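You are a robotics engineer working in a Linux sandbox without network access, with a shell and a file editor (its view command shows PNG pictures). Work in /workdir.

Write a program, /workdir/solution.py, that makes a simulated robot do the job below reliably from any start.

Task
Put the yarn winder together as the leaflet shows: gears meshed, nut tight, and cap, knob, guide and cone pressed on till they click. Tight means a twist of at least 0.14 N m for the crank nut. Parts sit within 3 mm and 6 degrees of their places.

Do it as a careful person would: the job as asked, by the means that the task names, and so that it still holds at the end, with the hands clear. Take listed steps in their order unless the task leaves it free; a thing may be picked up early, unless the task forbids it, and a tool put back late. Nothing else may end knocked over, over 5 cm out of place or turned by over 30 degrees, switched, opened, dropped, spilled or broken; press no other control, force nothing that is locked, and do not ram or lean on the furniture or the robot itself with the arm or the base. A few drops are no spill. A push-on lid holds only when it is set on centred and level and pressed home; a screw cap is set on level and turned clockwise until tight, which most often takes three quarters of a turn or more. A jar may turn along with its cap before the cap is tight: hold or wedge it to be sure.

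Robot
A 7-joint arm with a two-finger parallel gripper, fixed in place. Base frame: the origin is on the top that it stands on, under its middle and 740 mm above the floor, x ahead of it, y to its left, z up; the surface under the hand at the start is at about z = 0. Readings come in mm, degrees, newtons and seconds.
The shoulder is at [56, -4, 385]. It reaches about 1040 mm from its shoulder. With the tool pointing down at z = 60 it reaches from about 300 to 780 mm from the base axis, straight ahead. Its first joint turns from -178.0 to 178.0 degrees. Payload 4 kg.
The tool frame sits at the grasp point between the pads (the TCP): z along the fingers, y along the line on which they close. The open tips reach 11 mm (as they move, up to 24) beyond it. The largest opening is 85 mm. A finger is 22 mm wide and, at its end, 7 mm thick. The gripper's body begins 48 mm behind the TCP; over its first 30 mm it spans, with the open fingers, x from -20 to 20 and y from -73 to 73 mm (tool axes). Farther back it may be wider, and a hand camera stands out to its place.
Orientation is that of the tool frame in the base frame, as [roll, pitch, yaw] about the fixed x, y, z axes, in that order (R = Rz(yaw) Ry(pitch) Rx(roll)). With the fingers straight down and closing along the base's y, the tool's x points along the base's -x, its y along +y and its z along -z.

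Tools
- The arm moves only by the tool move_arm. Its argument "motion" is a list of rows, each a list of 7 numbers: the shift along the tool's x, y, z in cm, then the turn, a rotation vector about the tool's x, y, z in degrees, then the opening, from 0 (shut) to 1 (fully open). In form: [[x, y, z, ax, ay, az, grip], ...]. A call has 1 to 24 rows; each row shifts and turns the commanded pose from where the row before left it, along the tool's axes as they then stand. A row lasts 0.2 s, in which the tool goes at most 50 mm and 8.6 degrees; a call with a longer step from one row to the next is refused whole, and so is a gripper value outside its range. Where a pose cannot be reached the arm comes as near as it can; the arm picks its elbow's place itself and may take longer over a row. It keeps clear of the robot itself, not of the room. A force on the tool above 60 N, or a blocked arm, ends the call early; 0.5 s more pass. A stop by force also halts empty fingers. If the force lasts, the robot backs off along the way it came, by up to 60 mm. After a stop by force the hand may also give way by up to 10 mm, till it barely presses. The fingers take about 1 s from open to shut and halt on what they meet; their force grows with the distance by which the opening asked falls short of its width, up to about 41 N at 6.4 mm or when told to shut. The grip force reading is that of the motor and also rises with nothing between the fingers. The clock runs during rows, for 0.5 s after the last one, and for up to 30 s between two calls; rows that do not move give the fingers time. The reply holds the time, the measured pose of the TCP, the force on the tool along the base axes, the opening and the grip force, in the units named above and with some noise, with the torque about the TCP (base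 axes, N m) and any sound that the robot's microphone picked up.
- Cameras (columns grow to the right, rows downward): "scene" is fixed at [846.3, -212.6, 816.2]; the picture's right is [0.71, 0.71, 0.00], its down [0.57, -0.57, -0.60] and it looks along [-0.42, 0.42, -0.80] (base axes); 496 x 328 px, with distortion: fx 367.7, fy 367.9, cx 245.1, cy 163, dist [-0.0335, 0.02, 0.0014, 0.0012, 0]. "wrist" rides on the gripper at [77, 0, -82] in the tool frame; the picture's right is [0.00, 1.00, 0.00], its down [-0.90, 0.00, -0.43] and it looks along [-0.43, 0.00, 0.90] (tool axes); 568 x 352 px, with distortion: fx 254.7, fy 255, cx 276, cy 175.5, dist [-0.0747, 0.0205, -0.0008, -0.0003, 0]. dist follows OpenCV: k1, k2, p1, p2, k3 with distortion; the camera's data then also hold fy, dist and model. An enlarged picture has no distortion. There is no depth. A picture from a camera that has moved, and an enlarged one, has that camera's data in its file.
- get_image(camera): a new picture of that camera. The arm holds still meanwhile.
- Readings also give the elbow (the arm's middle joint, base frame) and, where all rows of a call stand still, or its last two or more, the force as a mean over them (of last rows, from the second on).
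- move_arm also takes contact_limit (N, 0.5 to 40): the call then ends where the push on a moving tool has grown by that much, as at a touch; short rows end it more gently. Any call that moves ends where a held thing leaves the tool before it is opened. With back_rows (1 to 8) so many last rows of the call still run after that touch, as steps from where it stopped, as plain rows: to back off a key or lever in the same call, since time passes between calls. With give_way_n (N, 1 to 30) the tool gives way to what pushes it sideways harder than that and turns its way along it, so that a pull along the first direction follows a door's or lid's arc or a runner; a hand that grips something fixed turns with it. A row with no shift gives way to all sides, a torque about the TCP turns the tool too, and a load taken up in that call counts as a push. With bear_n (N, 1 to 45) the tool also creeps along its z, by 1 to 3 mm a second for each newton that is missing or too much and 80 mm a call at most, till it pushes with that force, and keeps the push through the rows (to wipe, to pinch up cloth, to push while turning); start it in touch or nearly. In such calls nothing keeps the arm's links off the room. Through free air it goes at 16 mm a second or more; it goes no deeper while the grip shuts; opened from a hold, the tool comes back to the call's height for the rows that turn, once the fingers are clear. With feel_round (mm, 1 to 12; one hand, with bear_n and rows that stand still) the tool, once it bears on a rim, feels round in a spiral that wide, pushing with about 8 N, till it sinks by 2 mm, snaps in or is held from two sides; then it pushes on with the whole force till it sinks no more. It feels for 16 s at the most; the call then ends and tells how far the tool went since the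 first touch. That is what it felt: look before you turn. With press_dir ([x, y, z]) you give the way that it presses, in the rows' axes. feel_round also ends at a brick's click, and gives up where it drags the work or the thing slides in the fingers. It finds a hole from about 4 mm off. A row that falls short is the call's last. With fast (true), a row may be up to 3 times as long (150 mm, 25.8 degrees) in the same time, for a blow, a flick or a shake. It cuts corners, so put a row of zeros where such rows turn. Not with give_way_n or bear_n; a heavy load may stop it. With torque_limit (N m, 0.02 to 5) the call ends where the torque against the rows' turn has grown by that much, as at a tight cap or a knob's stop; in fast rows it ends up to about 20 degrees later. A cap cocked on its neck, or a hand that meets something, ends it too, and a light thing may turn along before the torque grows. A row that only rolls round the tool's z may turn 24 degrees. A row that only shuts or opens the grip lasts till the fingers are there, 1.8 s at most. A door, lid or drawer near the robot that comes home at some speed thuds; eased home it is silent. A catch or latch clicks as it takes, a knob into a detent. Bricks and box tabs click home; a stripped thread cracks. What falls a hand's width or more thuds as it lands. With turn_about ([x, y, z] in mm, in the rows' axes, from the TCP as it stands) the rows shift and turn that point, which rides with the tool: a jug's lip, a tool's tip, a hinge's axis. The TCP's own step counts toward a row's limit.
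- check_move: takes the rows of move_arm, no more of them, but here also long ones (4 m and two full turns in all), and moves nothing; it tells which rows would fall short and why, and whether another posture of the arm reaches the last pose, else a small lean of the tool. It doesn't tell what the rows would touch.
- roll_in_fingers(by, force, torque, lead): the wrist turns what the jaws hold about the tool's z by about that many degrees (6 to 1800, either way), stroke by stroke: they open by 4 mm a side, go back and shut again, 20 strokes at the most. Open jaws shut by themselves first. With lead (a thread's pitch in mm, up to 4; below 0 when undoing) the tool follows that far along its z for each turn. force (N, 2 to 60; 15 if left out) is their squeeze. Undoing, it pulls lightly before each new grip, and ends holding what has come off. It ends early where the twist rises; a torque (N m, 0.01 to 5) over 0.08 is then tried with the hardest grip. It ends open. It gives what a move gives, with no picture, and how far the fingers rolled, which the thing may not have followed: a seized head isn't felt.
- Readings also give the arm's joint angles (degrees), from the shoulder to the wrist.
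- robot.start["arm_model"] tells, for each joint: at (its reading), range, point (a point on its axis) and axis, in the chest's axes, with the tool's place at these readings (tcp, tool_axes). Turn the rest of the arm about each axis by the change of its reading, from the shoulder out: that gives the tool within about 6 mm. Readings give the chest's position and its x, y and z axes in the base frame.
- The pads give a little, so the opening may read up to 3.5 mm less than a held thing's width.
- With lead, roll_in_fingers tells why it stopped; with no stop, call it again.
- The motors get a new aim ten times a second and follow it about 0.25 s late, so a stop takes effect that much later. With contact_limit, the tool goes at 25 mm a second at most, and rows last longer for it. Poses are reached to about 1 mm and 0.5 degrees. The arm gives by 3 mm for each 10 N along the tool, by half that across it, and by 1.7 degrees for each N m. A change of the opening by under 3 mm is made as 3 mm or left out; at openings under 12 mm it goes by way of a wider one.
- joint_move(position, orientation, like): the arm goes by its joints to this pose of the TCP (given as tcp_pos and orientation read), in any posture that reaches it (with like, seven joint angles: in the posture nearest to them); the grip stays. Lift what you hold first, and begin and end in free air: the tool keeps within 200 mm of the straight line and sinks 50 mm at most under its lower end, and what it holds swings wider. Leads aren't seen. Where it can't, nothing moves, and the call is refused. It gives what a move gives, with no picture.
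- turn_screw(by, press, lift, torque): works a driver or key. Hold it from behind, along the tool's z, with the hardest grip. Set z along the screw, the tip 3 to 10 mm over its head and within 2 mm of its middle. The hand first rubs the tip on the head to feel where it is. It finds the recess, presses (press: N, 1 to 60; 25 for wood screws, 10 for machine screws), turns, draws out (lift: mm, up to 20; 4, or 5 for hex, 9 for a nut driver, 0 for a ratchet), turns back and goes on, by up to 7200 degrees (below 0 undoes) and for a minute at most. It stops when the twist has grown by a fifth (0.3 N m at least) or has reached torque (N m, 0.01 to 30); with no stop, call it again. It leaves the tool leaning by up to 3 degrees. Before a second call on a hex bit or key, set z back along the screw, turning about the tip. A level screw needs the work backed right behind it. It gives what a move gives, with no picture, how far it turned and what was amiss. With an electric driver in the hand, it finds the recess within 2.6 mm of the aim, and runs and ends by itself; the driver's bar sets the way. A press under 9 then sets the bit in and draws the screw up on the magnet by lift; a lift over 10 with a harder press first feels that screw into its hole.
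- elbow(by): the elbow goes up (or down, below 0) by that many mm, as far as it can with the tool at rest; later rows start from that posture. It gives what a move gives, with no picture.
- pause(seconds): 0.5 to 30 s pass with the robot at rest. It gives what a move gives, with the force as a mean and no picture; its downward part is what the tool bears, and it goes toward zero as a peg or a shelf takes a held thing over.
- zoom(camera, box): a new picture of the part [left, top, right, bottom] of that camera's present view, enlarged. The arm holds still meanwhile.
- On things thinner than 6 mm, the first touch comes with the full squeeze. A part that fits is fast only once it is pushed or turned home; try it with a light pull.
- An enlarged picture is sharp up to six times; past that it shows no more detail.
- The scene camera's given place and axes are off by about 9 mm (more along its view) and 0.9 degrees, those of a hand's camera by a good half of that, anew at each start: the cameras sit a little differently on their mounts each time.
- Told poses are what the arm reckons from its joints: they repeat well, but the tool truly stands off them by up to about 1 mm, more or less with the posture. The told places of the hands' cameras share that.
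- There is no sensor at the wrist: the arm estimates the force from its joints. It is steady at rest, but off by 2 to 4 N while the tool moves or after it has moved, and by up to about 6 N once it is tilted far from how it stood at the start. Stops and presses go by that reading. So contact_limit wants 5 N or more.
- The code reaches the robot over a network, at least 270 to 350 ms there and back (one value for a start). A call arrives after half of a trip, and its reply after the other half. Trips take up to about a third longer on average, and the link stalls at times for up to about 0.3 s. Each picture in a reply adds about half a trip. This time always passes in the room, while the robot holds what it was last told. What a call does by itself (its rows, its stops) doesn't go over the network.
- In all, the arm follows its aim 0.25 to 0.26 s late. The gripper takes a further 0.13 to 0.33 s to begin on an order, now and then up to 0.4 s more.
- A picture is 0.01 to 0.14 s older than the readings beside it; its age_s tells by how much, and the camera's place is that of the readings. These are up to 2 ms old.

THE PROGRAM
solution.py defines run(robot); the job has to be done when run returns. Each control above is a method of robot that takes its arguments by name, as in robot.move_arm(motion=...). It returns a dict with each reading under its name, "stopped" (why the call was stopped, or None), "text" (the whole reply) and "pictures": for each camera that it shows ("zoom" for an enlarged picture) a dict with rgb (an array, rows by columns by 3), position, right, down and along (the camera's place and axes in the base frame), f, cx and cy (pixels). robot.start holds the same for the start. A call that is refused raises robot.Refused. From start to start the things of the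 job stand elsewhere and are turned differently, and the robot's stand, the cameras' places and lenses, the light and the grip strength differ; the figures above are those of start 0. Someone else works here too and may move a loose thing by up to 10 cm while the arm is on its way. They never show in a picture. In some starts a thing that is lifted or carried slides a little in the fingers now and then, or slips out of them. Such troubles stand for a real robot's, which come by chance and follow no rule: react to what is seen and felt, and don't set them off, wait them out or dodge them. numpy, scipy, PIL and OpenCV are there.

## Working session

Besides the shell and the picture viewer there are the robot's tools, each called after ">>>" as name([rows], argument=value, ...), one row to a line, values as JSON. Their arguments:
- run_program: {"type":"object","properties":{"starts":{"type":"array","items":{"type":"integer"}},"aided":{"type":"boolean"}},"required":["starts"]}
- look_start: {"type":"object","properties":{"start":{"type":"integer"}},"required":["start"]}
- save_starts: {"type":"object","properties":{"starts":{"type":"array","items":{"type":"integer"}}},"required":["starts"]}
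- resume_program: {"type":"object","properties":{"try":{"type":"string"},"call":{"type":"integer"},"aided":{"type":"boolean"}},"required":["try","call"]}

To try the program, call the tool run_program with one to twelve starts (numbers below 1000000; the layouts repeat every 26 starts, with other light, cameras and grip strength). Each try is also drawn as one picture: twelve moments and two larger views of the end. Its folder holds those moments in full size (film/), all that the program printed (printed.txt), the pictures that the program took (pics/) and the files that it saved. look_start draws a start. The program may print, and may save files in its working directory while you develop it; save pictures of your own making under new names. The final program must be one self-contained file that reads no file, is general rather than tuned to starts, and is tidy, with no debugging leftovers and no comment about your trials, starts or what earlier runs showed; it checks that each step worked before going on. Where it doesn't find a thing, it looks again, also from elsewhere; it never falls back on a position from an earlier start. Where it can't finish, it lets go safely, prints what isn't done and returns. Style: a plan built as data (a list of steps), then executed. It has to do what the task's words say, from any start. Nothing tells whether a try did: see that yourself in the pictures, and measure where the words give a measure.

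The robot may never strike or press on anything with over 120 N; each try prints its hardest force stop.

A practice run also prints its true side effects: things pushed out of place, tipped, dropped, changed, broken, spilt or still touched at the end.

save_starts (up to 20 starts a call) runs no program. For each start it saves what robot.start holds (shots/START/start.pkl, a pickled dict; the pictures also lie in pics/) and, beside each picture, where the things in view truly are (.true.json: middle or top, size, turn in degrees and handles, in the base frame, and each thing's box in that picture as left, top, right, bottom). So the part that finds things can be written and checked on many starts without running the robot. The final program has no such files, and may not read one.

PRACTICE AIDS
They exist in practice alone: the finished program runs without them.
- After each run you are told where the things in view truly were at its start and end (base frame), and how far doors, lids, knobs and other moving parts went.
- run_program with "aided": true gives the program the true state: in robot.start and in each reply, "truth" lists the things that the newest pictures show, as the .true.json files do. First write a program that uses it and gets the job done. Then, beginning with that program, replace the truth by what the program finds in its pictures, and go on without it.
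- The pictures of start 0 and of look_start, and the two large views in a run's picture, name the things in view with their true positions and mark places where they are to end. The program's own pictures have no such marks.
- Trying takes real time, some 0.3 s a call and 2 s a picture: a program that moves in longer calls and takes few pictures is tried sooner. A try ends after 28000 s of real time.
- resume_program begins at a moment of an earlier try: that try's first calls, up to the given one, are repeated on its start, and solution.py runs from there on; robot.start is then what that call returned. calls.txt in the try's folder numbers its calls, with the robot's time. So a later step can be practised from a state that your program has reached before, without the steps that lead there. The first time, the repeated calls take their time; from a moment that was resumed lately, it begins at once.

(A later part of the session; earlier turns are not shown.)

```bash
cd /workdir && cat src/00_head.py src/10_shapes.py src/20_arm.py
```

```text
"""Puts the yarn winder together as its leaflet shows.

The hand camera surveys the table and is calibrated on the winder's base. Each part is then found
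by its colour, measured by fitting its outline, taken with a grasp that is planned clear of
everything else, and fitted by feel. Lengths are in mm, angles in degrees and forces in N; a pose
is a 4 x 4 matrix in the robot's base frame.
"""
import contextlib
import functools
import itertools
import math
from dataclasses import dataclass, field, replace

import cv2
import numpy as np
from scipy import fft, ndimage, optimize
from scipy.sparse import csgraph
from scipy.spatial.transform import Rotation

UP = np.array([0.0, 0.0, 1.0])


class Setback(Exception):
    """Something did not go as planned; the step may be tried again."""


# ------------------------------------------------------------------------------------- geometry

def frame(place=(0, 0, 0), axes=None):
    pose = np.eye(4)
    pose[:3, 3] = place
    if axes is not None:
        pose[:3, :3] = axes
    return pose


def turn(*vector):
    """The rotation matrix of a rotation vector given in degrees."""
    return cv2.Rodrigues(np.radians(np.array(vector, float)))[0]


def turn_of(axes):
    return np.degrees(Rotation.from_matrix(axes).as_rotvec())


def spun(pose, angle):
    """The pose turned about its own z."""
    return pose @ frame(axes=turn(0, 0, angle))


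def shifted(pose, shift):
    return frame(pose[:3, 3] + shift, pose[:3, :3])


def inverse(pose):
    return frame(-pose[:3, 3] @ pose[:3, :3], pose[:3, :3].T)


def carry(pose, points):
    return np.asarray(points, float) @ pose[:3, :3].T + pose[:3, 3]


def carry_each(poses, points):
    return points @ poses[:, :3, :3].transpose(0, 2, 1) + poses[:, None, :3, 3]


def unit(vectors):
    return vectors / (np.linalg.norm(vectors, axis=-1, keepdims=True) + 1e-12)


def length(vector):
    return float(np.linalg.norm(vector))


def angle_between(a, b):
    return math.degrees(math.acos(np.clip(unit(a) @ unit(b), -1, 1)))


def heading(vector):
    return math.degrees(math.atan2(vector[1], vector[0]))


def wrapped(angle):
    return (angle + 180) % 360 - 180


def pointing(yaw, tilt):
    """Axes whose z leans by `tilt` from the vertical towards the heading `yaw`."""
    return turn(0, 0, yaw) @ turn(0, tilt, 0)


def circle(count):
    angles = np.arange(count) * 2 * np.pi / count
    return np.c_[np.cos(angles), np.sin(angles), np.zeros(count)]


def line(start, end, step=30.0, swing=8.0):
    """Poses from `start` (left out) straight to `end`, at most `step` mm and `swing` deg apart."""
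    shift = end[:3, 3] - start[:3, 3]
    twist = turn_of(start[:3, :3].T @ end[:3, :3])
    count = max(1, math.ceil(max(length(shift) / step, length(twist) / swing)))
    return [frame(start[:3, 3] + shift * t, start[:3, :3] @ turn(*twist * t))
            for t in np.arange(1, count + 1) / count]


# --------------------------------------------------------------------------------------- shapes

class Solid:
    """A box, or a cylinder about its z: what clearances and lines of sight are reckoned with."""

    def __init__(self, pose, half, is_round=False):
        self.pose, self.half, self.is_round = pose, np.array(half, float), is_round
        self.back = inverse(pose)
        rim = circle(16) if is_round else np.array([[1, 1, 0], [-1, 1, 0], [-1, -1, 0], [1, -1, 0]])
        self.corners = carry(pose, np.vstack([rim - UP, rim + UP]) * self.half)

    def moved(self, pose):
        return Solid(pose @ self.pose, self.half, self.is_round)

    def distance(self, points):
        local = np.abs(carry(self.back, points))
        if self.is_round:
            over = np.stack([np.hypot(local[..., 0], local[..., 1]) - self.half[0],
                             local[..., 2] - self.half[2]], -1)
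        else:
            over = local - self.half
        return np.linalg.norm(np.maximum(over, 0), axis=-1) + np.minimum(over.max(-1), 0)

    def hides(self, points, eye):
        """Whether the solid stands between each point and the eye."""
        origin = carry(self.back, eye)
        rays = carry(self.back, points) - origin + 1e-9
        ends = np.stack([(-self.half - origin) / rays, (self.half - origin) / rays])
        enter, leave = ends.min(0).max(-1), ends.max(0).min(-1)
        if self.is_round:
            a, b = (rays[:, :2] ** 2).sum(1), rays[:, :2] @ origin[:2]
            root = np.sqrt(np.maximum(b * b - a * (origin[:2] @ origin[:2] - self.half[0] ** 2), 0))
            enter, leave = np.maximum(enter, (-b - root) / a), np.minimum(leave, (root - b) / a)
        return np.maximum(enter, 0) < np.minimum(leave, 1 - 1.5 / np.linalg.norm(rays, axis=1))

    def surface(self, step):
        spans = [np.linspace(-h, h, math.ceil(2 * h / step) + 1) for h in self.half]
        if self.is_round:
            radius, top = self.half[0], self.half[2]
            rings = [(radius, z) for z in spans[2]]
            rings += [(r, z) for r in np.arange(radius - step, 0, -step) for z in (-top, top)]
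            local = np.vstack([circle(math.ceil(6.3 * r / step) + 2) * r + UP * z for r, z in rings])
        else:
            local = np.stack(np.meshgrid(*spans), -1).reshape(-1, 3)
            local = local[(np.abs(local) > self.half - 1e-6).any(1)]
        return carry(self.pose, local)


def box(xs, ys, zs, pose=frame()):
    spans = np.array([xs, ys, zs], float)
    return Solid(pose @ frame(spans.mean(1)), np.abs(spans[:, 1] - spans[:, 0]) / 2)


def drum(radius, low, high, pose=frame()):
    return Solid(pose @ frame(UP * (low + high) / 2), (radius, radius, (high - low) / 2), True)


class Lathe:
    """A turned form. Its profile lists (radius, height): outwards, up the side, and inwards."""

    def __init__(self, profile, pose=frame(), lowest_edge=-1.0):
        self.profile, self.pose, self.back = np.array(profile, float), pose, inverse(pose)
        self.steps = np.diff(self.profile, axis=0)
        normals = unit(self.steps[:, ::-1] * (1, -1))
        points, tangents, sides, marks = [], [], [], []
        for i, (radius, z) in enumerate(self.profile[1:-1]):
            if z >= lowest_edge:
                rim = circle(int(np.clip(3.2 * radius, 14, 64)))
                points.append(rim * radius + UP * z)
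                tangents.append(np.cross(UP, rim))
                sides.append(np.stack([rim * n[0] + UP * n[1] for n in normals[i:i + 2]], 1))
                marks.append(np.full(len(rim), normals[i] @ normals[i + 1] < 0.8))
        self.rims = [np.concatenate(part) for part in (points, tangents, sides, marks)]
        self.walls = np.array([(*(start + step * t), step[0] / step[1])
                               for start, step in zip(self.profile, self.steps)
                               if step[1] > 1.4 and start[1] >= lowest_edge
                               for t in (np.arange(0.5, step[1] / 2.2) * 2.2 / step[1])]).reshape(-1, 3)

    def edges(self, eye):
        """Points, tangents and outward normals (zero at a crease) of the edges that face the eye."""
        eye = carry(self.back, eye)
        points, tangents, outward = facing_edges(*self.rims, eye)
        radius, z, slope = self.walls.T
        cosine = (radius + slope * (eye[2] - z)) / (math.hypot(eye[0], eye[1]) + 1e-9)
        seen = np.abs(cosine) < 1
        for side in (-1, 1):
            angle = math.atan2(eye[1], eye[0]) + side * np.arccos(cosine[seen])
            out = np.c_[np.cos(angle), np.sin(angle), 0 * angle]
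            points = np.vstack([points, out * radius[seen, None] + UP * z[seen, None]])
            tangents = np.vstack([tangents, out * slope[seen, None] + UP])
            outward = np.vstack([outward, out])
        axes = self.pose[:3, :3].T
        return carry(self.pose, points), tangents @ axes, outward @ axes

    def contains(self, points):
        local = carry(self.back, points)
        radius, z = np.hypot(local[..., 0], local[..., 1]), local[..., 2]
        inside = np.zeros(z.shape, bool)
        for (r0, z0), (dr, dz) in zip(self.profile, self.steps):
            if dz:
                inside ^= ((z0 > z) != (z0 + dz > z)) & (radius + 0.15 * np.sign(dz) < r0 + (z - z0) * dr / dz)
        return inside


class Slab:
    """A box with rounded edges; those that do not lie on the table are fitted."""

    def __init__(self, solid, rounding=0.0, step=6.0):
        self.core, self.rounding = Solid(solid.pose, solid.half - rounding), rounding
        half, rows = self.core.half, []
        for along, a, b in ((0, 1, 2), (1, 0, 2), (2, 0, 1)):
            for side_a, side_b in itertools.product((-1, 1), (1,) if along < 2 else (-1, 1)):
                tangent, normals = np.eye(3)[along], np.eye(3)[[a, b]] * [[side_a], [side_b]]
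                rows += [(normals.sum(0) * half + tangent * t, tangent, normals)
                         for t in np.arange(step / 2 - half[along], half[along] - 2, step)]
        points, tangents, sides = map(np.array, zip(*rows))
        axes = solid.pose[:3, :3].T
        self.rims = carry(solid.pose, points), tangents @ axes, sides @ axes, np.zeros(len(rows), bool)

    def edges(self, eye):
        points, tangents, outward = facing_edges(*self.rims, eye)
        across = unit(np.cross(points - eye, tangents))
        return points + across * np.sign((across * outward).sum(1))[:, None] * self.rounding, tangents, outward

    def contains(self, points):
        return self.core.distance(points) < self.rounding - 0.2


class Wire:
    """A bent rod about a line of points."""

    def __init__(self, points, radius):
        self.points, self.tangents, self.radius = points, unit(np.gradient(points, axis=0)), radius

    def edges(self, eye):
        across = unit(np.cross(self.points - eye, self.tangents))
        outward = np.vstack([across, -across])
        return np.tile(self.points, (2, 1)) + outward * self.radius, np.tile(self.tangents, (2, 1)), outward

    def contains(self, points):
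        return np.linalg.norm(points[..., None, :] - self.points, axis=-1).min(-1) < self.radius - 0.2


def facing_edges(points, tangents, sides, creased, eye):
    facing = np.einsum('nsk,nk->ns', sides, eye - points) > 0
    outline = facing[:, 0] != facing[:, 1]
    seen = outline | (facing[:, 0] & creased)
    return points[seen], tangents[seen], (unit(sides.sum(1)) * outline[:, None])[seen]


class Shape:
    """A rigid thing: exact `forms` for fitting its edges, and `solids` for its bulk."""

    def __init__(self, forms, solids, step=3.0):
        self.forms, self.solids = forms, solids
        self.bulk = [solid for solid in solids if solid.half[:2].min() > 4.8]
        self.bulk.sort(key=lambda solid: -solid.half.prod())
        self.cloud = np.vstack([solid.surface(step) for solid in solids])
        self.middle = (self.cloud.min(0) + self.cloud.max(0)) / 2
        self.radius = np.linalg.norm(self.cloud - self.middle, axis=1).max()

    def edges(self, eye):
        """The edges that the shape does not hide itself: points, tangents, outward normals."""
        points, tangents, outward = map(np.vstack, zip(*(form.edges(eye) for form in self.forms)))
        reach = np.cumsum(np.linspace(0.8, 3.0, 40))
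        rays = points[:, None] + unit(eye - points)[:, None] * reach[reach < 2 * self.radius, None]
        seen = ~np.any([form.contains(rays).any(1) for form in self.forms], axis=0)
        return points[seen], tangents[seen], outward[seen]


def rounded_top(radius, top, rounding):
    return [(radius - rounding * (1 - math.cos(a)), top - rounding * (1 - math.sin(a)))
            for a in np.radians([0, 30, 60, 90])] + [(0, top)]


def bore_mouth(radius, depth):
    return [(0, depth), (radius, depth), (radius, 1.1), (radius + 1.1, 0)]


def pin(radius, low, top):
    return [(radius, low), (radius, top - 1.1), (radius - 1.1, top), (0, top)]


def wheel(root, hub, *extras):
    profile = [(5.15, 0), (root, 0), (root, 10), (hub, 10), (hub, 24), (6.2, 24), (5.15, 22.9), (5.15, 0)]
    return Shape([Lathe(profile, lowest_edge=8)], [drum(root + 4.6, 0, 10), drum(hub, 10, 24), *extras])


def at_x(x):
    return frame((x, 0, 0))


# The base's frame lies on the table under the idler's axle; its x points to the crank's axle.
SOCKET, SPINDLE, AXLE, CRANK = at_x(-120.4), at_x(-45.4), at_x(0), at_x(67.8)
WASHER = [(0, 16), (10, 16), (10, 18)]
PLATE = box((-137.7, 116.8), (-37.5, 37.5), (0, 16))
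TABS = [box((x - 12, x + 12), (side * 36, side * 59.5), (0, 3)) for x in (-84.5, 70) for side in (-1, 1)]
BASE_SHAPE = Shape(
    [Lathe(WASHER + pin(4, 18, 50), SPINDLE), Lathe(WASHER + pin(5, 18, 52.5), AXLE),
     Lathe(WASHER + [(5, 18), (5, 42)] + pin(2.95, 42, 56), CRANK),
     Lathe([(0, 16), (10.9, 16), (10.9, 36), (6.2, 36), (4.7, 34.5), (4.7, 18), (0, 18)], SOCKET),
     Slab(PLATE, 3.5)],
    [PLATE, *TABS, drum(4, 16, 50, SPINDLE), drum(5, 16, 52.5, AXLE), drum(5, 16, 42, CRANK),
     drum(3, 42, 56, CRANK), drum(11, 16, 36, SOCKET)], step=4)

LANDMARKS = np.vstack([PLATE.corners[4:], [(-120.4, 0, 36), (-45.4, 0, 50), (0, 0, 52.5), (67.8, 0, 56)]])

BLOCK_BODY = box((-75, 75), (-40, 40), (0, 20))
BLOCK_HOLES = [frame((x, 0, 4)) for x in (-49.5, 49.5)]
BLOCK_SHAPE = Shape([Slab(BLOCK_BODY)], [BLOCK_BODY, drum(5, 20, 33, at_x(-35)), drum(5, 20, 33, at_x(35))], step=4)

# The leaflet's frame lies under the middle of its lower edge; it leans back towards +y.
LEAFLET_SHAPE = Shape([], [box((-212, 212), (0, 297), (-3, 0), frame(axes=turn(63.5, 0, 0))),
                           box((-212, 212), (0, 195), (0, 3)), box((-212, 212), (135, 195), (0, 265))], step=6)

CRANK_PIN = frame((28, 0, 10))
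BARREL = frame((0, 0, 24), turn(0, 22, 0))
PIGTAIL = np.array([(8.8 * math.sin(a), 0.88 * a, 120.3 - 8.8 * math.cos(a)) for a in np.linspace(0.15, 7.5, 40)])

SMALL_GEAR_SHAPE = Shape(
    [Lathe([(0, 0), (14.9, 0), (14.9, 10), (9.5, 10), (9.5, 40)] + pin(5, 40, 54), lowest_edge=8)],
    [drum(19.5, 0, 10), drum(9.5, 10, 40), drum(5, 40, 54)])
IDLER_SHAPE = wheel(24.9, 9.5)
CRANK_GEAR_SHAPE = wheel(37.2, 10.8, drum(3.5, 0, 16, CRANK_PIN))
PIN_SHAPE = Shape([Lathe([(0, 0)] + pin(3.35, 0, 16))], [drum(3.4, 0, 16)])
NUT_SHAPE = Shape([Lathe([(3.2, 0), (8, 0), (8, 3.5), (12.8, 3.5), (12.8, 14.5), (3.2, 14.5), (3.2, 0)])],
                  [drum(13, 0, 15)])
CAP_SHAPE = Shape([Lathe(bore_mouth(5, 10) + [(9, 0)] + rounded_top(9, 15, 2.8))], [drum(9, 0, 15)])
KNOB_SHAPE = Shape([Lathe(bore_mouth(3.7, 15) + [(8.45, 0)] + rounded_top(8.45, 40, 3.8))], [drum(8.5, 0, 40)])
EYE_SHAPE = Shape([Wire(PIGTAIL, 1.5)], [box((-11, 11), (-1, 8), (109, 131))])
GUIDE_SHAPE = Shape(
    [Lathe([(0, 0), (3.4, 0), (4.5, 1.1), (4.5, 16), (8, 16), (8, 49), (3.5, 55), (1.7, 55), (1.7, 109), (0, 109)])],
    [drum(4.5, 0, 16), drum(8, 16, 53), drum(1.8, 53, 109), *EYE_SHAPE.solids])
CONE_SHAPE = Shape(
    [Lathe([(0, 0), (41.8, 0), (41.8, 4.1), (17.8, 4.1), (14.6, 83), (16, 84), (16, 88), (14, 90), (0, 90)], BARREL),
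     Lathe(bore_mouth(5.2, 13) + [(10.45, 0), (10.45, 28), (0, 28)])],
    [drum(42, 0, 4, BARREL), drum(17.3, 4, 44, BARREL), drum(15.8, 44, 90, BARREL), drum(10.5, 0, 24)])

STAND = Shape([], [box((-110, 130), (-170, 190), (0, 102)), drum(55, 0, 440, at_x(60)),
                   drum(30, 0, 900, frame((-70, 160, 0)))], step=6)


def fingertip(gap):
    """How far the fingertips reach beyond the TCP at this opening."""
    return 11 + 0.95 * (math.sqrt(57.1 ** 2 - (gap / 2 - 5) ** 2) - 43)


def fingers(gap):
    """The fingers at this opening, in the tool's frame; the first four solids are their tips."""
    half, tip = gap / 2, fingertip(gap)
    link = frame((0, half + 25, tip - 51), turn(-140 - 1.1 * half, 0, 0))
    finger = [box((-11, 11), (half, half + 7.5), (tip - 38, tip)),
              box((-11, 11), (half, half + 12.5), (tip - 42, tip - 6)),
              box((-19, 19), (half + 2, half + 16), (-70, tip - 39)),
              box((-14, 14), (half + 2, half + 30), (tip - 60, tip - 42)),
              box((-14, 14), (-8, 8), (-6, 55), link)]
    both = [solid.moved(spun(frame(), angle)) for solid in finger for angle in (0, 180)]
    return both + [box((-20, 20), (-62, 62), (-95, -60))]


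WRIST = [drum(40, -110, -64), drum(47, -345, -100), box((-68, -35), (-22, 22), (-135, -75)),
         box((-17, 17), (-25, 25), (-38, 2), frame((77, 0, -82), turn(0, -25.5, 0))),
         box((30, 80), (-15, 15), (-135, -98)), box((30, 85), (-50, 50), (-195, -135))]


# ------------------------------------------------------------------------------------------ arm

SHOULDER = np.array([60.0, 0.0, 384.8])
UPPER_ARM, FOREARM, HAND = 420.7, 314.3, 309.5
ELBOW_OFFSET = np.array([0, 12.5, 0])
JOINT_RANGES = np.array([(-120, 120), (0, 115), (-90, 90), (14, 143), (-175, 175), (-113, 113), (-170, 170)])
DOWN = np.diag([1.0, -1.0, -1.0])
WIDEST = 85.0
GIVE = np.array([0.15, 0.15, 0.3])


def reach_for(poses):
    """The swing and lean of the upper arm and the bend of the elbow, in radians, that bring the wrist to each pose."""
    wrist = poses[:, :3, 3] - HAND * poses[:, :3, 2] - SHOULDER
    bend = np.arccos(np.clip(((wrist ** 2).sum(1) - UPPER_ARM ** 2 - FOREARM ** 2) / (2 * UPPER_ARM * FOREARM), -1, 1))
    lean = (np.arctan2(np.hypot(wrist[:, 0], wrist[:, 1]), wrist[:, 2])
            - np.arctan2(FOREARM * np.sin(bend), UPPER_ARM + FOREARM * np.cos(bend)))
    return np.arctan2(wrist[:, 1], wrist[:, 0]), lean, bend


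def elbows_for(poses):
    swing, lean, _ = reach_for(poses)
    return SHOULDER + UPPER_ARM * np.c_[np.sin(lean) * np.cos(swing), np.sin(lean) * np.sin(swing), np.cos(lean)]


def joints_for(poses):
    """Joint angles that put the tool at each pose with the elbow up and the third joint at zero."""
    poses = np.reshape(poses, (-1, 4, 4))
    swing, lean, bend = reach_for(poses)
    forearm = Rotation.from_euler('ZY', np.c_[swing, lean + bend])
    along = forearm.apply(poses[:, :3, 2], inverse=True)
    roll = np.arctan(-along[:, 1] / (along[:, 0] + 1e-9)) * (np.abs(along[:, 1]) > 0.02)
    pitch = np.arctan2(along[:, 0] * np.cos(roll) - along[:, 1] * np.sin(roll), along[:, 2])
    across = (forearm * Rotation.from_euler('ZY', np.c_[-roll, pitch])).apply(poses[:, :3, 0], inverse=True)
    return np.degrees(np.c_[swing, lean, 0 * lean, bend, roll, pitch, np.arctan2(across[:, 1], -across[:, 0])])


def poses_at(joints):
    """The tool's pose for each row of joint angles."""
    swing, lean, twist, bend, roll, pitch, spin = np.radians(np.reshape(joints, (-1, 7))).T
    upper = Rotation.from_euler('ZYZ', np.c_[swing, lean, -twist])
    forearm = upper * Rotation.from_euler('YZ', np.c_[bend, -roll])
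    poses = np.tile(np.eye(4), (len(swing), 1, 1))
    poses[:, :3, :3] = (forearm * Rotation.from_euler('YZ', np.c_[pitch, np.pi - spin])).as_matrix()
    elbow = upper.apply(UP * UPPER_ARM + ELBOW_OFFSET) - Rotation.from_rotvec(np.outer(swing, UP)).apply(ELBOW_OFFSET)
    poses[:, :3, 3] = SHOULDER + elbow + forearm.apply(UP * FOREARM) + HAND * poses[:, :3, 2]
    return poses


def leeway(joints):
    """For each row of joint angles, how far it stays from the limits; below 0 is out of reach."""
    return np.minimum(joints - JOINT_RANGES[:, 0], JOINT_RANGES[:, 1] - joints).min(-1)


class Arm:
    """The robot's controls in terms of poses. `pose` is where the tool is, `aim` where it is told to be."""

    def __init__(self, robot):
        self.robot = robot
        self.clicks = 0
        self.note(robot.start)
        self.aim, self.opening = self.pose, min(self.gap, WIDEST)

    def note(self, reply):
        self.pose = frame(reply['tcp_pos'], Rotation.from_euler('xyz', reply['orientation'], degrees=True).as_matrix())
        self.gap, self.joints = reply['finger_gap'], np.array(reply['joint angles'])
        self.force, self.text = np.array(reply['force']), reply['text']
        self.clicks += sum(row.startswith('heard') and ('snap' in row or 'click' in row)
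                           for row in self.text.splitlines())

    def call(self, control, **arguments):
        try:
            reply = getattr(self.robot, control)(**arguments)
        except self.robot.Refused as refusal:
            raise Setback(f'{control} was refused: {refusal}') from None
        if 'tcp_pos' in reply:
            self.note(reply)
        return reply

    def give(self, force):
        """How far the tool gives way to the force."""
        axes = self.pose[:3, :3]
        return axes @ (GIVE * (force @ axes))

    def follow(self, poses, rest=1, **options):
        """Moves through the poses and rests for some rows. Tells whether something stopped it."""
        poses = np.array([*poses, *[[self.aim, *poses][-1]] * rest])
        for some in np.array_split(poses, math.ceil(len(poses) / 24)):
            steps = [inverse(before) @ after for before, after in zip([self.aim, *some], some)]
            rows = [np.r_[step[:3, 3] / 10, turn_of(step[:3, :3]), self.opening / WIDEST].tolist() for step in steps]
            stopped = self.call('move_arm', motion=rows, **options)['stopped']
            fell_short = 'out of reach' in self.text
            if stopped or fell_short:
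                self.aim = self.pose
                if fell_short:
                    self.swing(self.pose, self.joints)
                return True
            self.aim = some[-1]
        return False

    def go(self, *poses):
        """Goes straight to each of the poses in turn. Tells whether something stopped it."""
        return self.follow([between for a, b in zip([self.aim, *poses], poses) for between in line(a, b)])

    def slide(self, shift, step=30.0, rest=1):
        """Shifts the aim by at most `step` mm a row. Tells whether something stopped it."""
        return self.follow(line(self.aim, shifted(self.aim, shift), step), rest)

    def feel(self, pose, force, step=2.5):
        """Goes slowly towards the pose. Tells whether it ended at a touch."""
        start = self.aim
        touched = self.follow(line(start, pose, step, 3.0), rest=0, contact_limit=force)
        if touched:
            way = unit((pose - start)[:3, 3])
            self.aim = shifted(start, way * (way @ (self.pose - start)[:3, 3]))
        return touched

    def bear(self, force, idle):
        """Shifts the aim so that the hand presses straight down with the force; `idle` is the reading in free air."""
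        self.slide(self.give(self.force - idle - UP * force), 1.5, rest=2)

    def creep(self, poses, force, idle, **options):
        """Moves through the poses while it creeps down to keep up the force."""
        stopped = self.follow(poses, rest=3, bear_n=force, press_dir=(-self.aim[2, :3]).tolist(), **options)
        self.aim = self.pose if stopped else shifted(self.pose, -self.give(self.force - idle))

    def screw(self, angle, twist, pitch):
        """Turns what stands between the fingers by up to the angle. Tells whether the twist was reached."""
        self.call('roll_in_fingers', by=angle, force=30, torque=twist, lead=pitch)
        self.aim, self.opening = self.pose, self.gap
        return 'twist' in self.text

    def jaws(self, opening):
        self.opening = float(min(opening, WIDEST))
        self.follow([])

    def swing(self, pose, joints):
        """Goes by the joints to the pose, in this posture. Tells whether something stopped it."""
        angles = Rotation.from_matrix(pose[:3, :3]).as_euler('xyz', degrees=True)
        stopped = self.call('joint_move', position=pose[:3, 3].tolist(), orientation=angles.tolist(),
                            like=joints.tolist())['stopped']
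        self.aim = self.pose if stopped else pose
        return bool(stopped)
```

```bash
cd /workdir && cat src/30_vision.py
```

```text
# --------------------------------------------------------------------------------------- vision

@dataclass(frozen=True)
class Colour:
    """A wedge about grey in the plane of log(red / green) and log(blue / green).

    `shades` bounds the log of its brightness against that of the table near it; with `gloss`,
    its dark faces may mirror the table's blue.
    """
    hue: float
    least: float
    most: float
    width: float
    flare: float = 0.0
    shades: tuple = None
    gloss: float = 0.0


TABLE = Colour(136, 0.135, 0.48, 0.12)
BLUE = Colour(134, 0.43, 2.0, 0.2)
BLACK = Colour(-55, -0.145, 0.16, 0.15, shades=(-9, -0.15), gloss=0.4)
GREY = Colour(-55, -0.145, 0.08, 0.08)
WHITE = Colour(-55, -0.145, 0.06, 0.08, shades=(-0.45, 9))
CREAM = Colour(-60, -0.145, 0.22, 0.08, shades=(-0.45, 9))
RED = Colour(-3, 0.2, 3.0, 0.03, 0.25)
YELLOW = Colour(-79, 0.35, 3.0, 0.02, 0.18)
WOOD = Colour(-52, 0.14, 0.7, 0.03, 0.22)
GREY_FROM_TABLE = np.array([0.205, -0.195], np.float32)


def picture_pose(picture):
    axes = np.array([picture['right'], picture['down'], picture['along']], float).T
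    return frame(picture['position'], Rotation.from_matrix(axes).as_matrix())


def sample(image, pixels):
    """The image's values at an array of pixels that has two axes before the last."""
    pixels = np.clip(pixels, -9, 9999).astype(np.float32)
    return cv2.remap(image, pixels[..., 0], pixels[..., 1], cv2.INTER_LINEAR)


def outlines(corners, size, grow=0):
    """A mask of the convex hulls of some sets of pixels."""
    mask = np.zeros(size, np.uint8)
    for pixels in corners:
        hull = cv2.convexHull(np.round(np.clip(pixels, -9999, 9999) * 8).astype(np.int32))
        cv2.fillConvexPoly(mask, hull, 1, shift=3)
    return (cv2.dilate(mask, np.ones((2 * grow + 1,) * 2)) if grow else mask) > 0


class View:
    """One undistorted picture of the hand camera."""

    def __init__(self, picture, camera, gap):
        self.camera, self.told = camera, picture_pose(picture)
        self.tool = self.told @ inverse(camera.place)
        self.hand = [solid.moved(self.tool) for solid in fingers(gap)]
        self.focal, self.centre = picture['f'], np.array([picture['cx'], picture['cy']])
        self.size = picture['rgb'].shape[:2]
        self.logs = np.log(cv2.GaussianBlur(np.asarray(picture['rgb'], np.float32), (0, 0), 0.8) + 8)
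        self.chroma = self.logs[..., ::2] - self.logs[..., 1:2]

    @property
    def eye(self):
        return self.told @ self.camera.error

    def project(self, points):
        local = carry(inverse(self.eye), points)
        return local[..., :2] / np.maximum(local[..., 2:], 1e-3) * self.focal + self.centre

    def shows(self, points, blockers=(), border=3):
        """Which points lie in the picture with neither the hand nor a blocker in front."""
        pixels, eye = self.project(points), self.eye[:3, 3]
        seen = ((pixels >= border) & (pixels < np.array(self.size[::-1]) - 1 - border)).all(-1)
        for solid in (*self.hand, *blockers):
            seen[seen] = ~solid.hides(points[seen], eye)
        return seen

    def grain(self, point):
        """How many mm a pixel spans at the point."""
        return carry(inverse(self.eye), point)[2] / self.focal

    def at_height(self, pixel, height):
        ray = self.eye[:3, :3] @ (*(pixel - self.centre) / self.focal, 1)
        return self.eye[:3, 3] + ray * (height - self.eye[2, 3]) / ray[2]

    def cover(self, solids, grow=0):
        return outlines([self.project(solid.corners) for solid in solids], self.size, grow)

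    def shade(self):
        """The log of each pixel's brightness against that of the table near it."""
        light, table = self.logs.mean(2), self.likeness(TABLE) + 1e-4
        sums = cv2.GaussianBlur(cv2.resize(np.dstack([light * table, table]), (48, 30), interpolation=cv2.INTER_AREA),
                                (0, 0), self.focal / 100)
        return light - cv2.resize(sums[..., 0] / sums[..., 1], self.size[::-1])

    def likeness(self, colour):
        """For each pixel, from 0 to 1, how surely it has the colour."""
        axes = turn(0, 0, colour.hue)[:2, :2].astype(np.float32)
        along, across = cv2.split(cv2.transform(self.chroma - self.camera.grey, axes.T))
        least = colour.least + (colour.gloss * np.clip(self.shade + 0.5, -0.6, 0) if colour.gloss else 0)
        inside = np.minimum(np.minimum(along - least, colour.most - along),
                            colour.width + colour.flare * along - np.abs(across))
        if colour.shades:
            inside = np.minimum(inside, 0.2 * np.minimum(self.shade - colour.shades[0], colour.shades[1] - self.shade))
        return np.clip(0.5 + inside / 0.04, 0, 1)


class Camera:
    """The hand camera, with the error of its told place and the tint in which it shows grey."""

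    def __init__(self, arm):
        picture = arm.robot.start['pictures']['wrist']
        self.arm = arm
        self.place = inverse(arm.pose) @ picture_pose(picture)
        self.error = frame()
        self.grey = None
        self.lens = np.array([[picture['f'], 0, picture['cx']], [0, picture['f'], picture['cy']], [0, 0, 1]])
        self.distortion = np.array(picture.get('dist', np.zeros(5)), float)
        self.size = np.array(picture['rgb'].shape[1::-1])

    def take(self, corners):
        reply = self.arm.call('zoom', camera='wrist', box=[int(round(c)) for c in corners])
        return View(reply['pictures']['zoom'], self, self.arm.gap)

    def wide(self):
        return self.take([0, 0, *self.size])

    def close(self, point, radius):
        """An enlarged picture of a ball about the point."""
        local = carry(inverse(self.arm.pose @ self.place @ self.error), point)
        local[2] = max(local[2], 0.5 * length(local))
        pixel = cv2.projectPoints(local[None], np.zeros(3), np.zeros(3), self.lens, self.distortion)[0][0, 0]
        half = self.size * np.clip(self.lens[0, 0] * radius * length(local) / local[2] ** 2 / self.size[1], 1 / 12, 0.5)
        pixel = np.clip(pixel, half, self.size - half)
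        return self.take([*pixel - half, *pixel + half])

    def balance(self, views):
        """Learns the tint of grey from the table, the bluest large thing in the views."""
        chroma = np.vstack([view.chroma[view.logs.mean(2) > 3.8] for view in views])
        blueness = chroma[:, 1] - chroma[:, 0]
        self.grey = np.median(chroma[blueness > np.percentile(blueness, 97) - 0.15], 0) + GREY_FROM_TABLE

    def calibrate(self, measured, marks):
        """Fits the error so that all views agree on a thing that stands on the table.

        `measured` lists each view with the pose that it shows; `marks` are points of the thing.
        Gives the pose that they agree on, and the misfit that is left.
        """
        seen = [(view, view.project(carry(pose, marks)), view.grain(pose[:3, 3])) for view, pose in measured]
        guess = frame(measured[0][1][:3, 3] * (1, 1, 0), turn(0, 0, heading(measured[0][1][:3, 0])))
        slack = np.array([5, 5, 6, 0.6, 0.6, 0.6, 30, 30, 0.5, 0.1, 0.1, 5])

        def misfit(errors):
            self.error = frame(errors[:3], turn(*errors[3:6]))
            points = carry(guess @ frame(errors[6:9], turn(*errors[9:])), marks)
            offsets = [(view.project(points) - pixels) * grain for view, pixels, grain in seen]
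            return np.r_[errors / slack, np.ravel(offsets) / 0.4]

        errors = optimize.least_squares(misfit, np.zeros(12)).x
        return guess @ frame(errors[6:9], turn(*errors[9:])), np.sqrt(np.mean(misfit(errors) ** 2))


@dataclass
class Find:
    """A fitted pose, the share of its edges that were found, and their number beyond chance."""
    pose: np.ndarray = None
    score: float = 0.0
    support: float = -math.inf

    def beats(self, other):
        """Whether this is so much the better fit that chance does not explain it."""
        return self.support > other.support + 4 and self.score > 1.3 * other.score


def find_edges(view, like, shape, pose, reach, blockers):
    """Seeks the shape's edges within `reach` mm of where the pose puts them.

    Gives for each edge point in view its place, the direction of the search, the offset found
    and a weight, and also what share of the points was in view.
    """
    eye = view.eye[:3, 3]
    points, tangents, outward = shape.edges(carry(inverse(pose), eye))
    points = carry(pose, points)
    seen = view.shows(points, blockers)
    points, tangents, outward = points[seen], tangents[seen] @ pose[:3, :3].T, outward[seen] @ pose[:3, :3].T
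    if len(points) < 4:
        return np.zeros((0, 3)), np.zeros((0, 3)), np.zeros(0), np.zeros(0), 0.0
    across = unit(np.cross(points - eye, tangents))
    across[(across * outward).sum(1) < 0] *= -1
    grain = view.grain(points.mean(0))
    reach = max(reach, 2 * grain)
    count = math.ceil(2 * reach / grain) + 6
    offsets = np.arange(-count, count + 1) * grain / 2
    pixels = view.project(points)
    strides = view.project(points + across) - pixels
    lines = pixels[:, None] + strides[:, None] * offsets[:, None]
    aside = unit(strides[:, None, ::-1] * (1, -1))
    profiles = np.mean([sample(view.logs, lines + aside * k) for k in (-1.5, 0, 1.5)], 0)
    slope = np.linalg.norm(profiles[:, 6:-4] - profiles[:, 4:-6], axis=2)
    before, peak, after = slope[:, :-2], slope[:, 1:-1], slope[:, 2:]
    colours = sample(like, lines)
    inner, outer = colours[:, :-12], colours[:, 12:]
    fitting = np.where(outward.any(1)[:, None], (0.15 + 0.85 * inner) * (1 - 0.35 * outer), 0.7)
    weights = np.clip((peak - 0.015) / 0.07, 0, 1) * fitting * (peak >= after) * (peak > before)
    offsets = offsets[6:-6]
    best = np.arange(len(points)), (weights * np.exp(-(offsets / reach) ** 2)).argmax(1)
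    bend = np.minimum(before[best] - 2 * peak[best] + after[best], -1e-9)
    found = offsets[best[1]] + np.clip((before[best] - after[best]) / bend, -1, 1) * grain / 4
    return points, across, found, weights[best], seen.mean()


def fit(thing, pose, views, slack, blockers=(), axes=np.eye(3), reaches=(4, 2, 1, 0.6)):
    """Moves the pose until the thing's edges lie on those in the views.

    `slack` says how far it may be off along and about `axes`.
    """
    likes = [view.likeness(thing.colour) for view in views]
    stiffness, total = 1 / np.square(slack), np.zeros(6)
    for reach in reaches:
        pivot = carry(pose, thing.shape.middle)
        rows, offsets, weights, grains, shares = [], [], [], [], []
        for view, like in zip(views, likes):
            points, across, found, weight, share = find_edges(view, like, thing.shape, pose, reach, blockers)
            rows.append(np.c_[across @ axes, np.radians(np.cross(points - pivot, across) @ axes)])
            offsets.append(found)
            weights.append(weight)
            grains.append(np.full(len(found), view.grain(pivot)))
            shares.append(share)
        rows, offsets, weights, grains = map(np.concatenate, (rows, offsets, weights, grains))
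        if len(rows) < 8:
            return Find(pose)
        noise, step = np.maximum(0.25, 0.7 * grains), np.zeros(6)
        for spread in np.linspace(reach, reach / 4, 8):
            trust = weights / (1 + ((offsets - rows @ step) / np.maximum(spread, noise)) ** 2) ** 2 / (2 * noise) ** 2
            step = np.linalg.solve(rows.T @ (rows * trust[:, None]) + np.diag(stiffness),
                                   rows.T @ (offsets * trust) - stiffness * total)
        total += step
        pose = frame(pivot + axes @ step[:3], turn(*axes @ step[3:])) @ shifted(pose, -pivot)
    agreement = weights * np.exp(-((offsets - rows @ step) / (2 * noise)) ** 2)
    return Find(pose, agreement.mean() * min(1.0, 2 * max(shares)), (agreement - 0.22).sum())


def match_silhouettes(view, evidence, shape, poses):
    """Slides each pose, at its height, to where its silhouette takes in the most evidence.

    The poses share the place of their middle. Gives them best first, each with its mean evidence.
    """
    cells = 64
    middle = carry(poses[0], shape.middle)
    scale = shape.radius / 16 / view.grain(middle)
    corner = view.project(middle) - scale * cells / 2
    patch = sample(cv2.GaussianBlur(evidence, (0, 0), scale / 2.5),
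                   corner + scale * np.dstack(np.meshgrid(*[np.arange(cells)] * 2)))
    corners = [(view.project(carry_each(poses, solid.corners)) - corner) / scale for solid in shape.bulk]
    stamps = np.array([outlines(pixels, (cells, cells)) for pixels in zip(*corners)], np.float32)
    sums = fft.irfft2(fft.rfft2(patch) * fft.rfft2(stamps).conj())
    sums = np.roll(sums, (14, 14), (1, 2))[:, :29, :29].reshape(len(poses), -1)
    matches = []
    for i in np.argsort(-sums.max(1))[:200]:
        down, right = np.array(divmod(sums[i].argmax(), 29)) - 14
        was = carry(poses[i], shape.middle)
        now = view.at_height(view.project(was) + scale * np.array([right, down]), was[2])
        matches.append((shifted(poses[i], now - was), sums[i].max() / stamps[i].sum()))
    return matches
```

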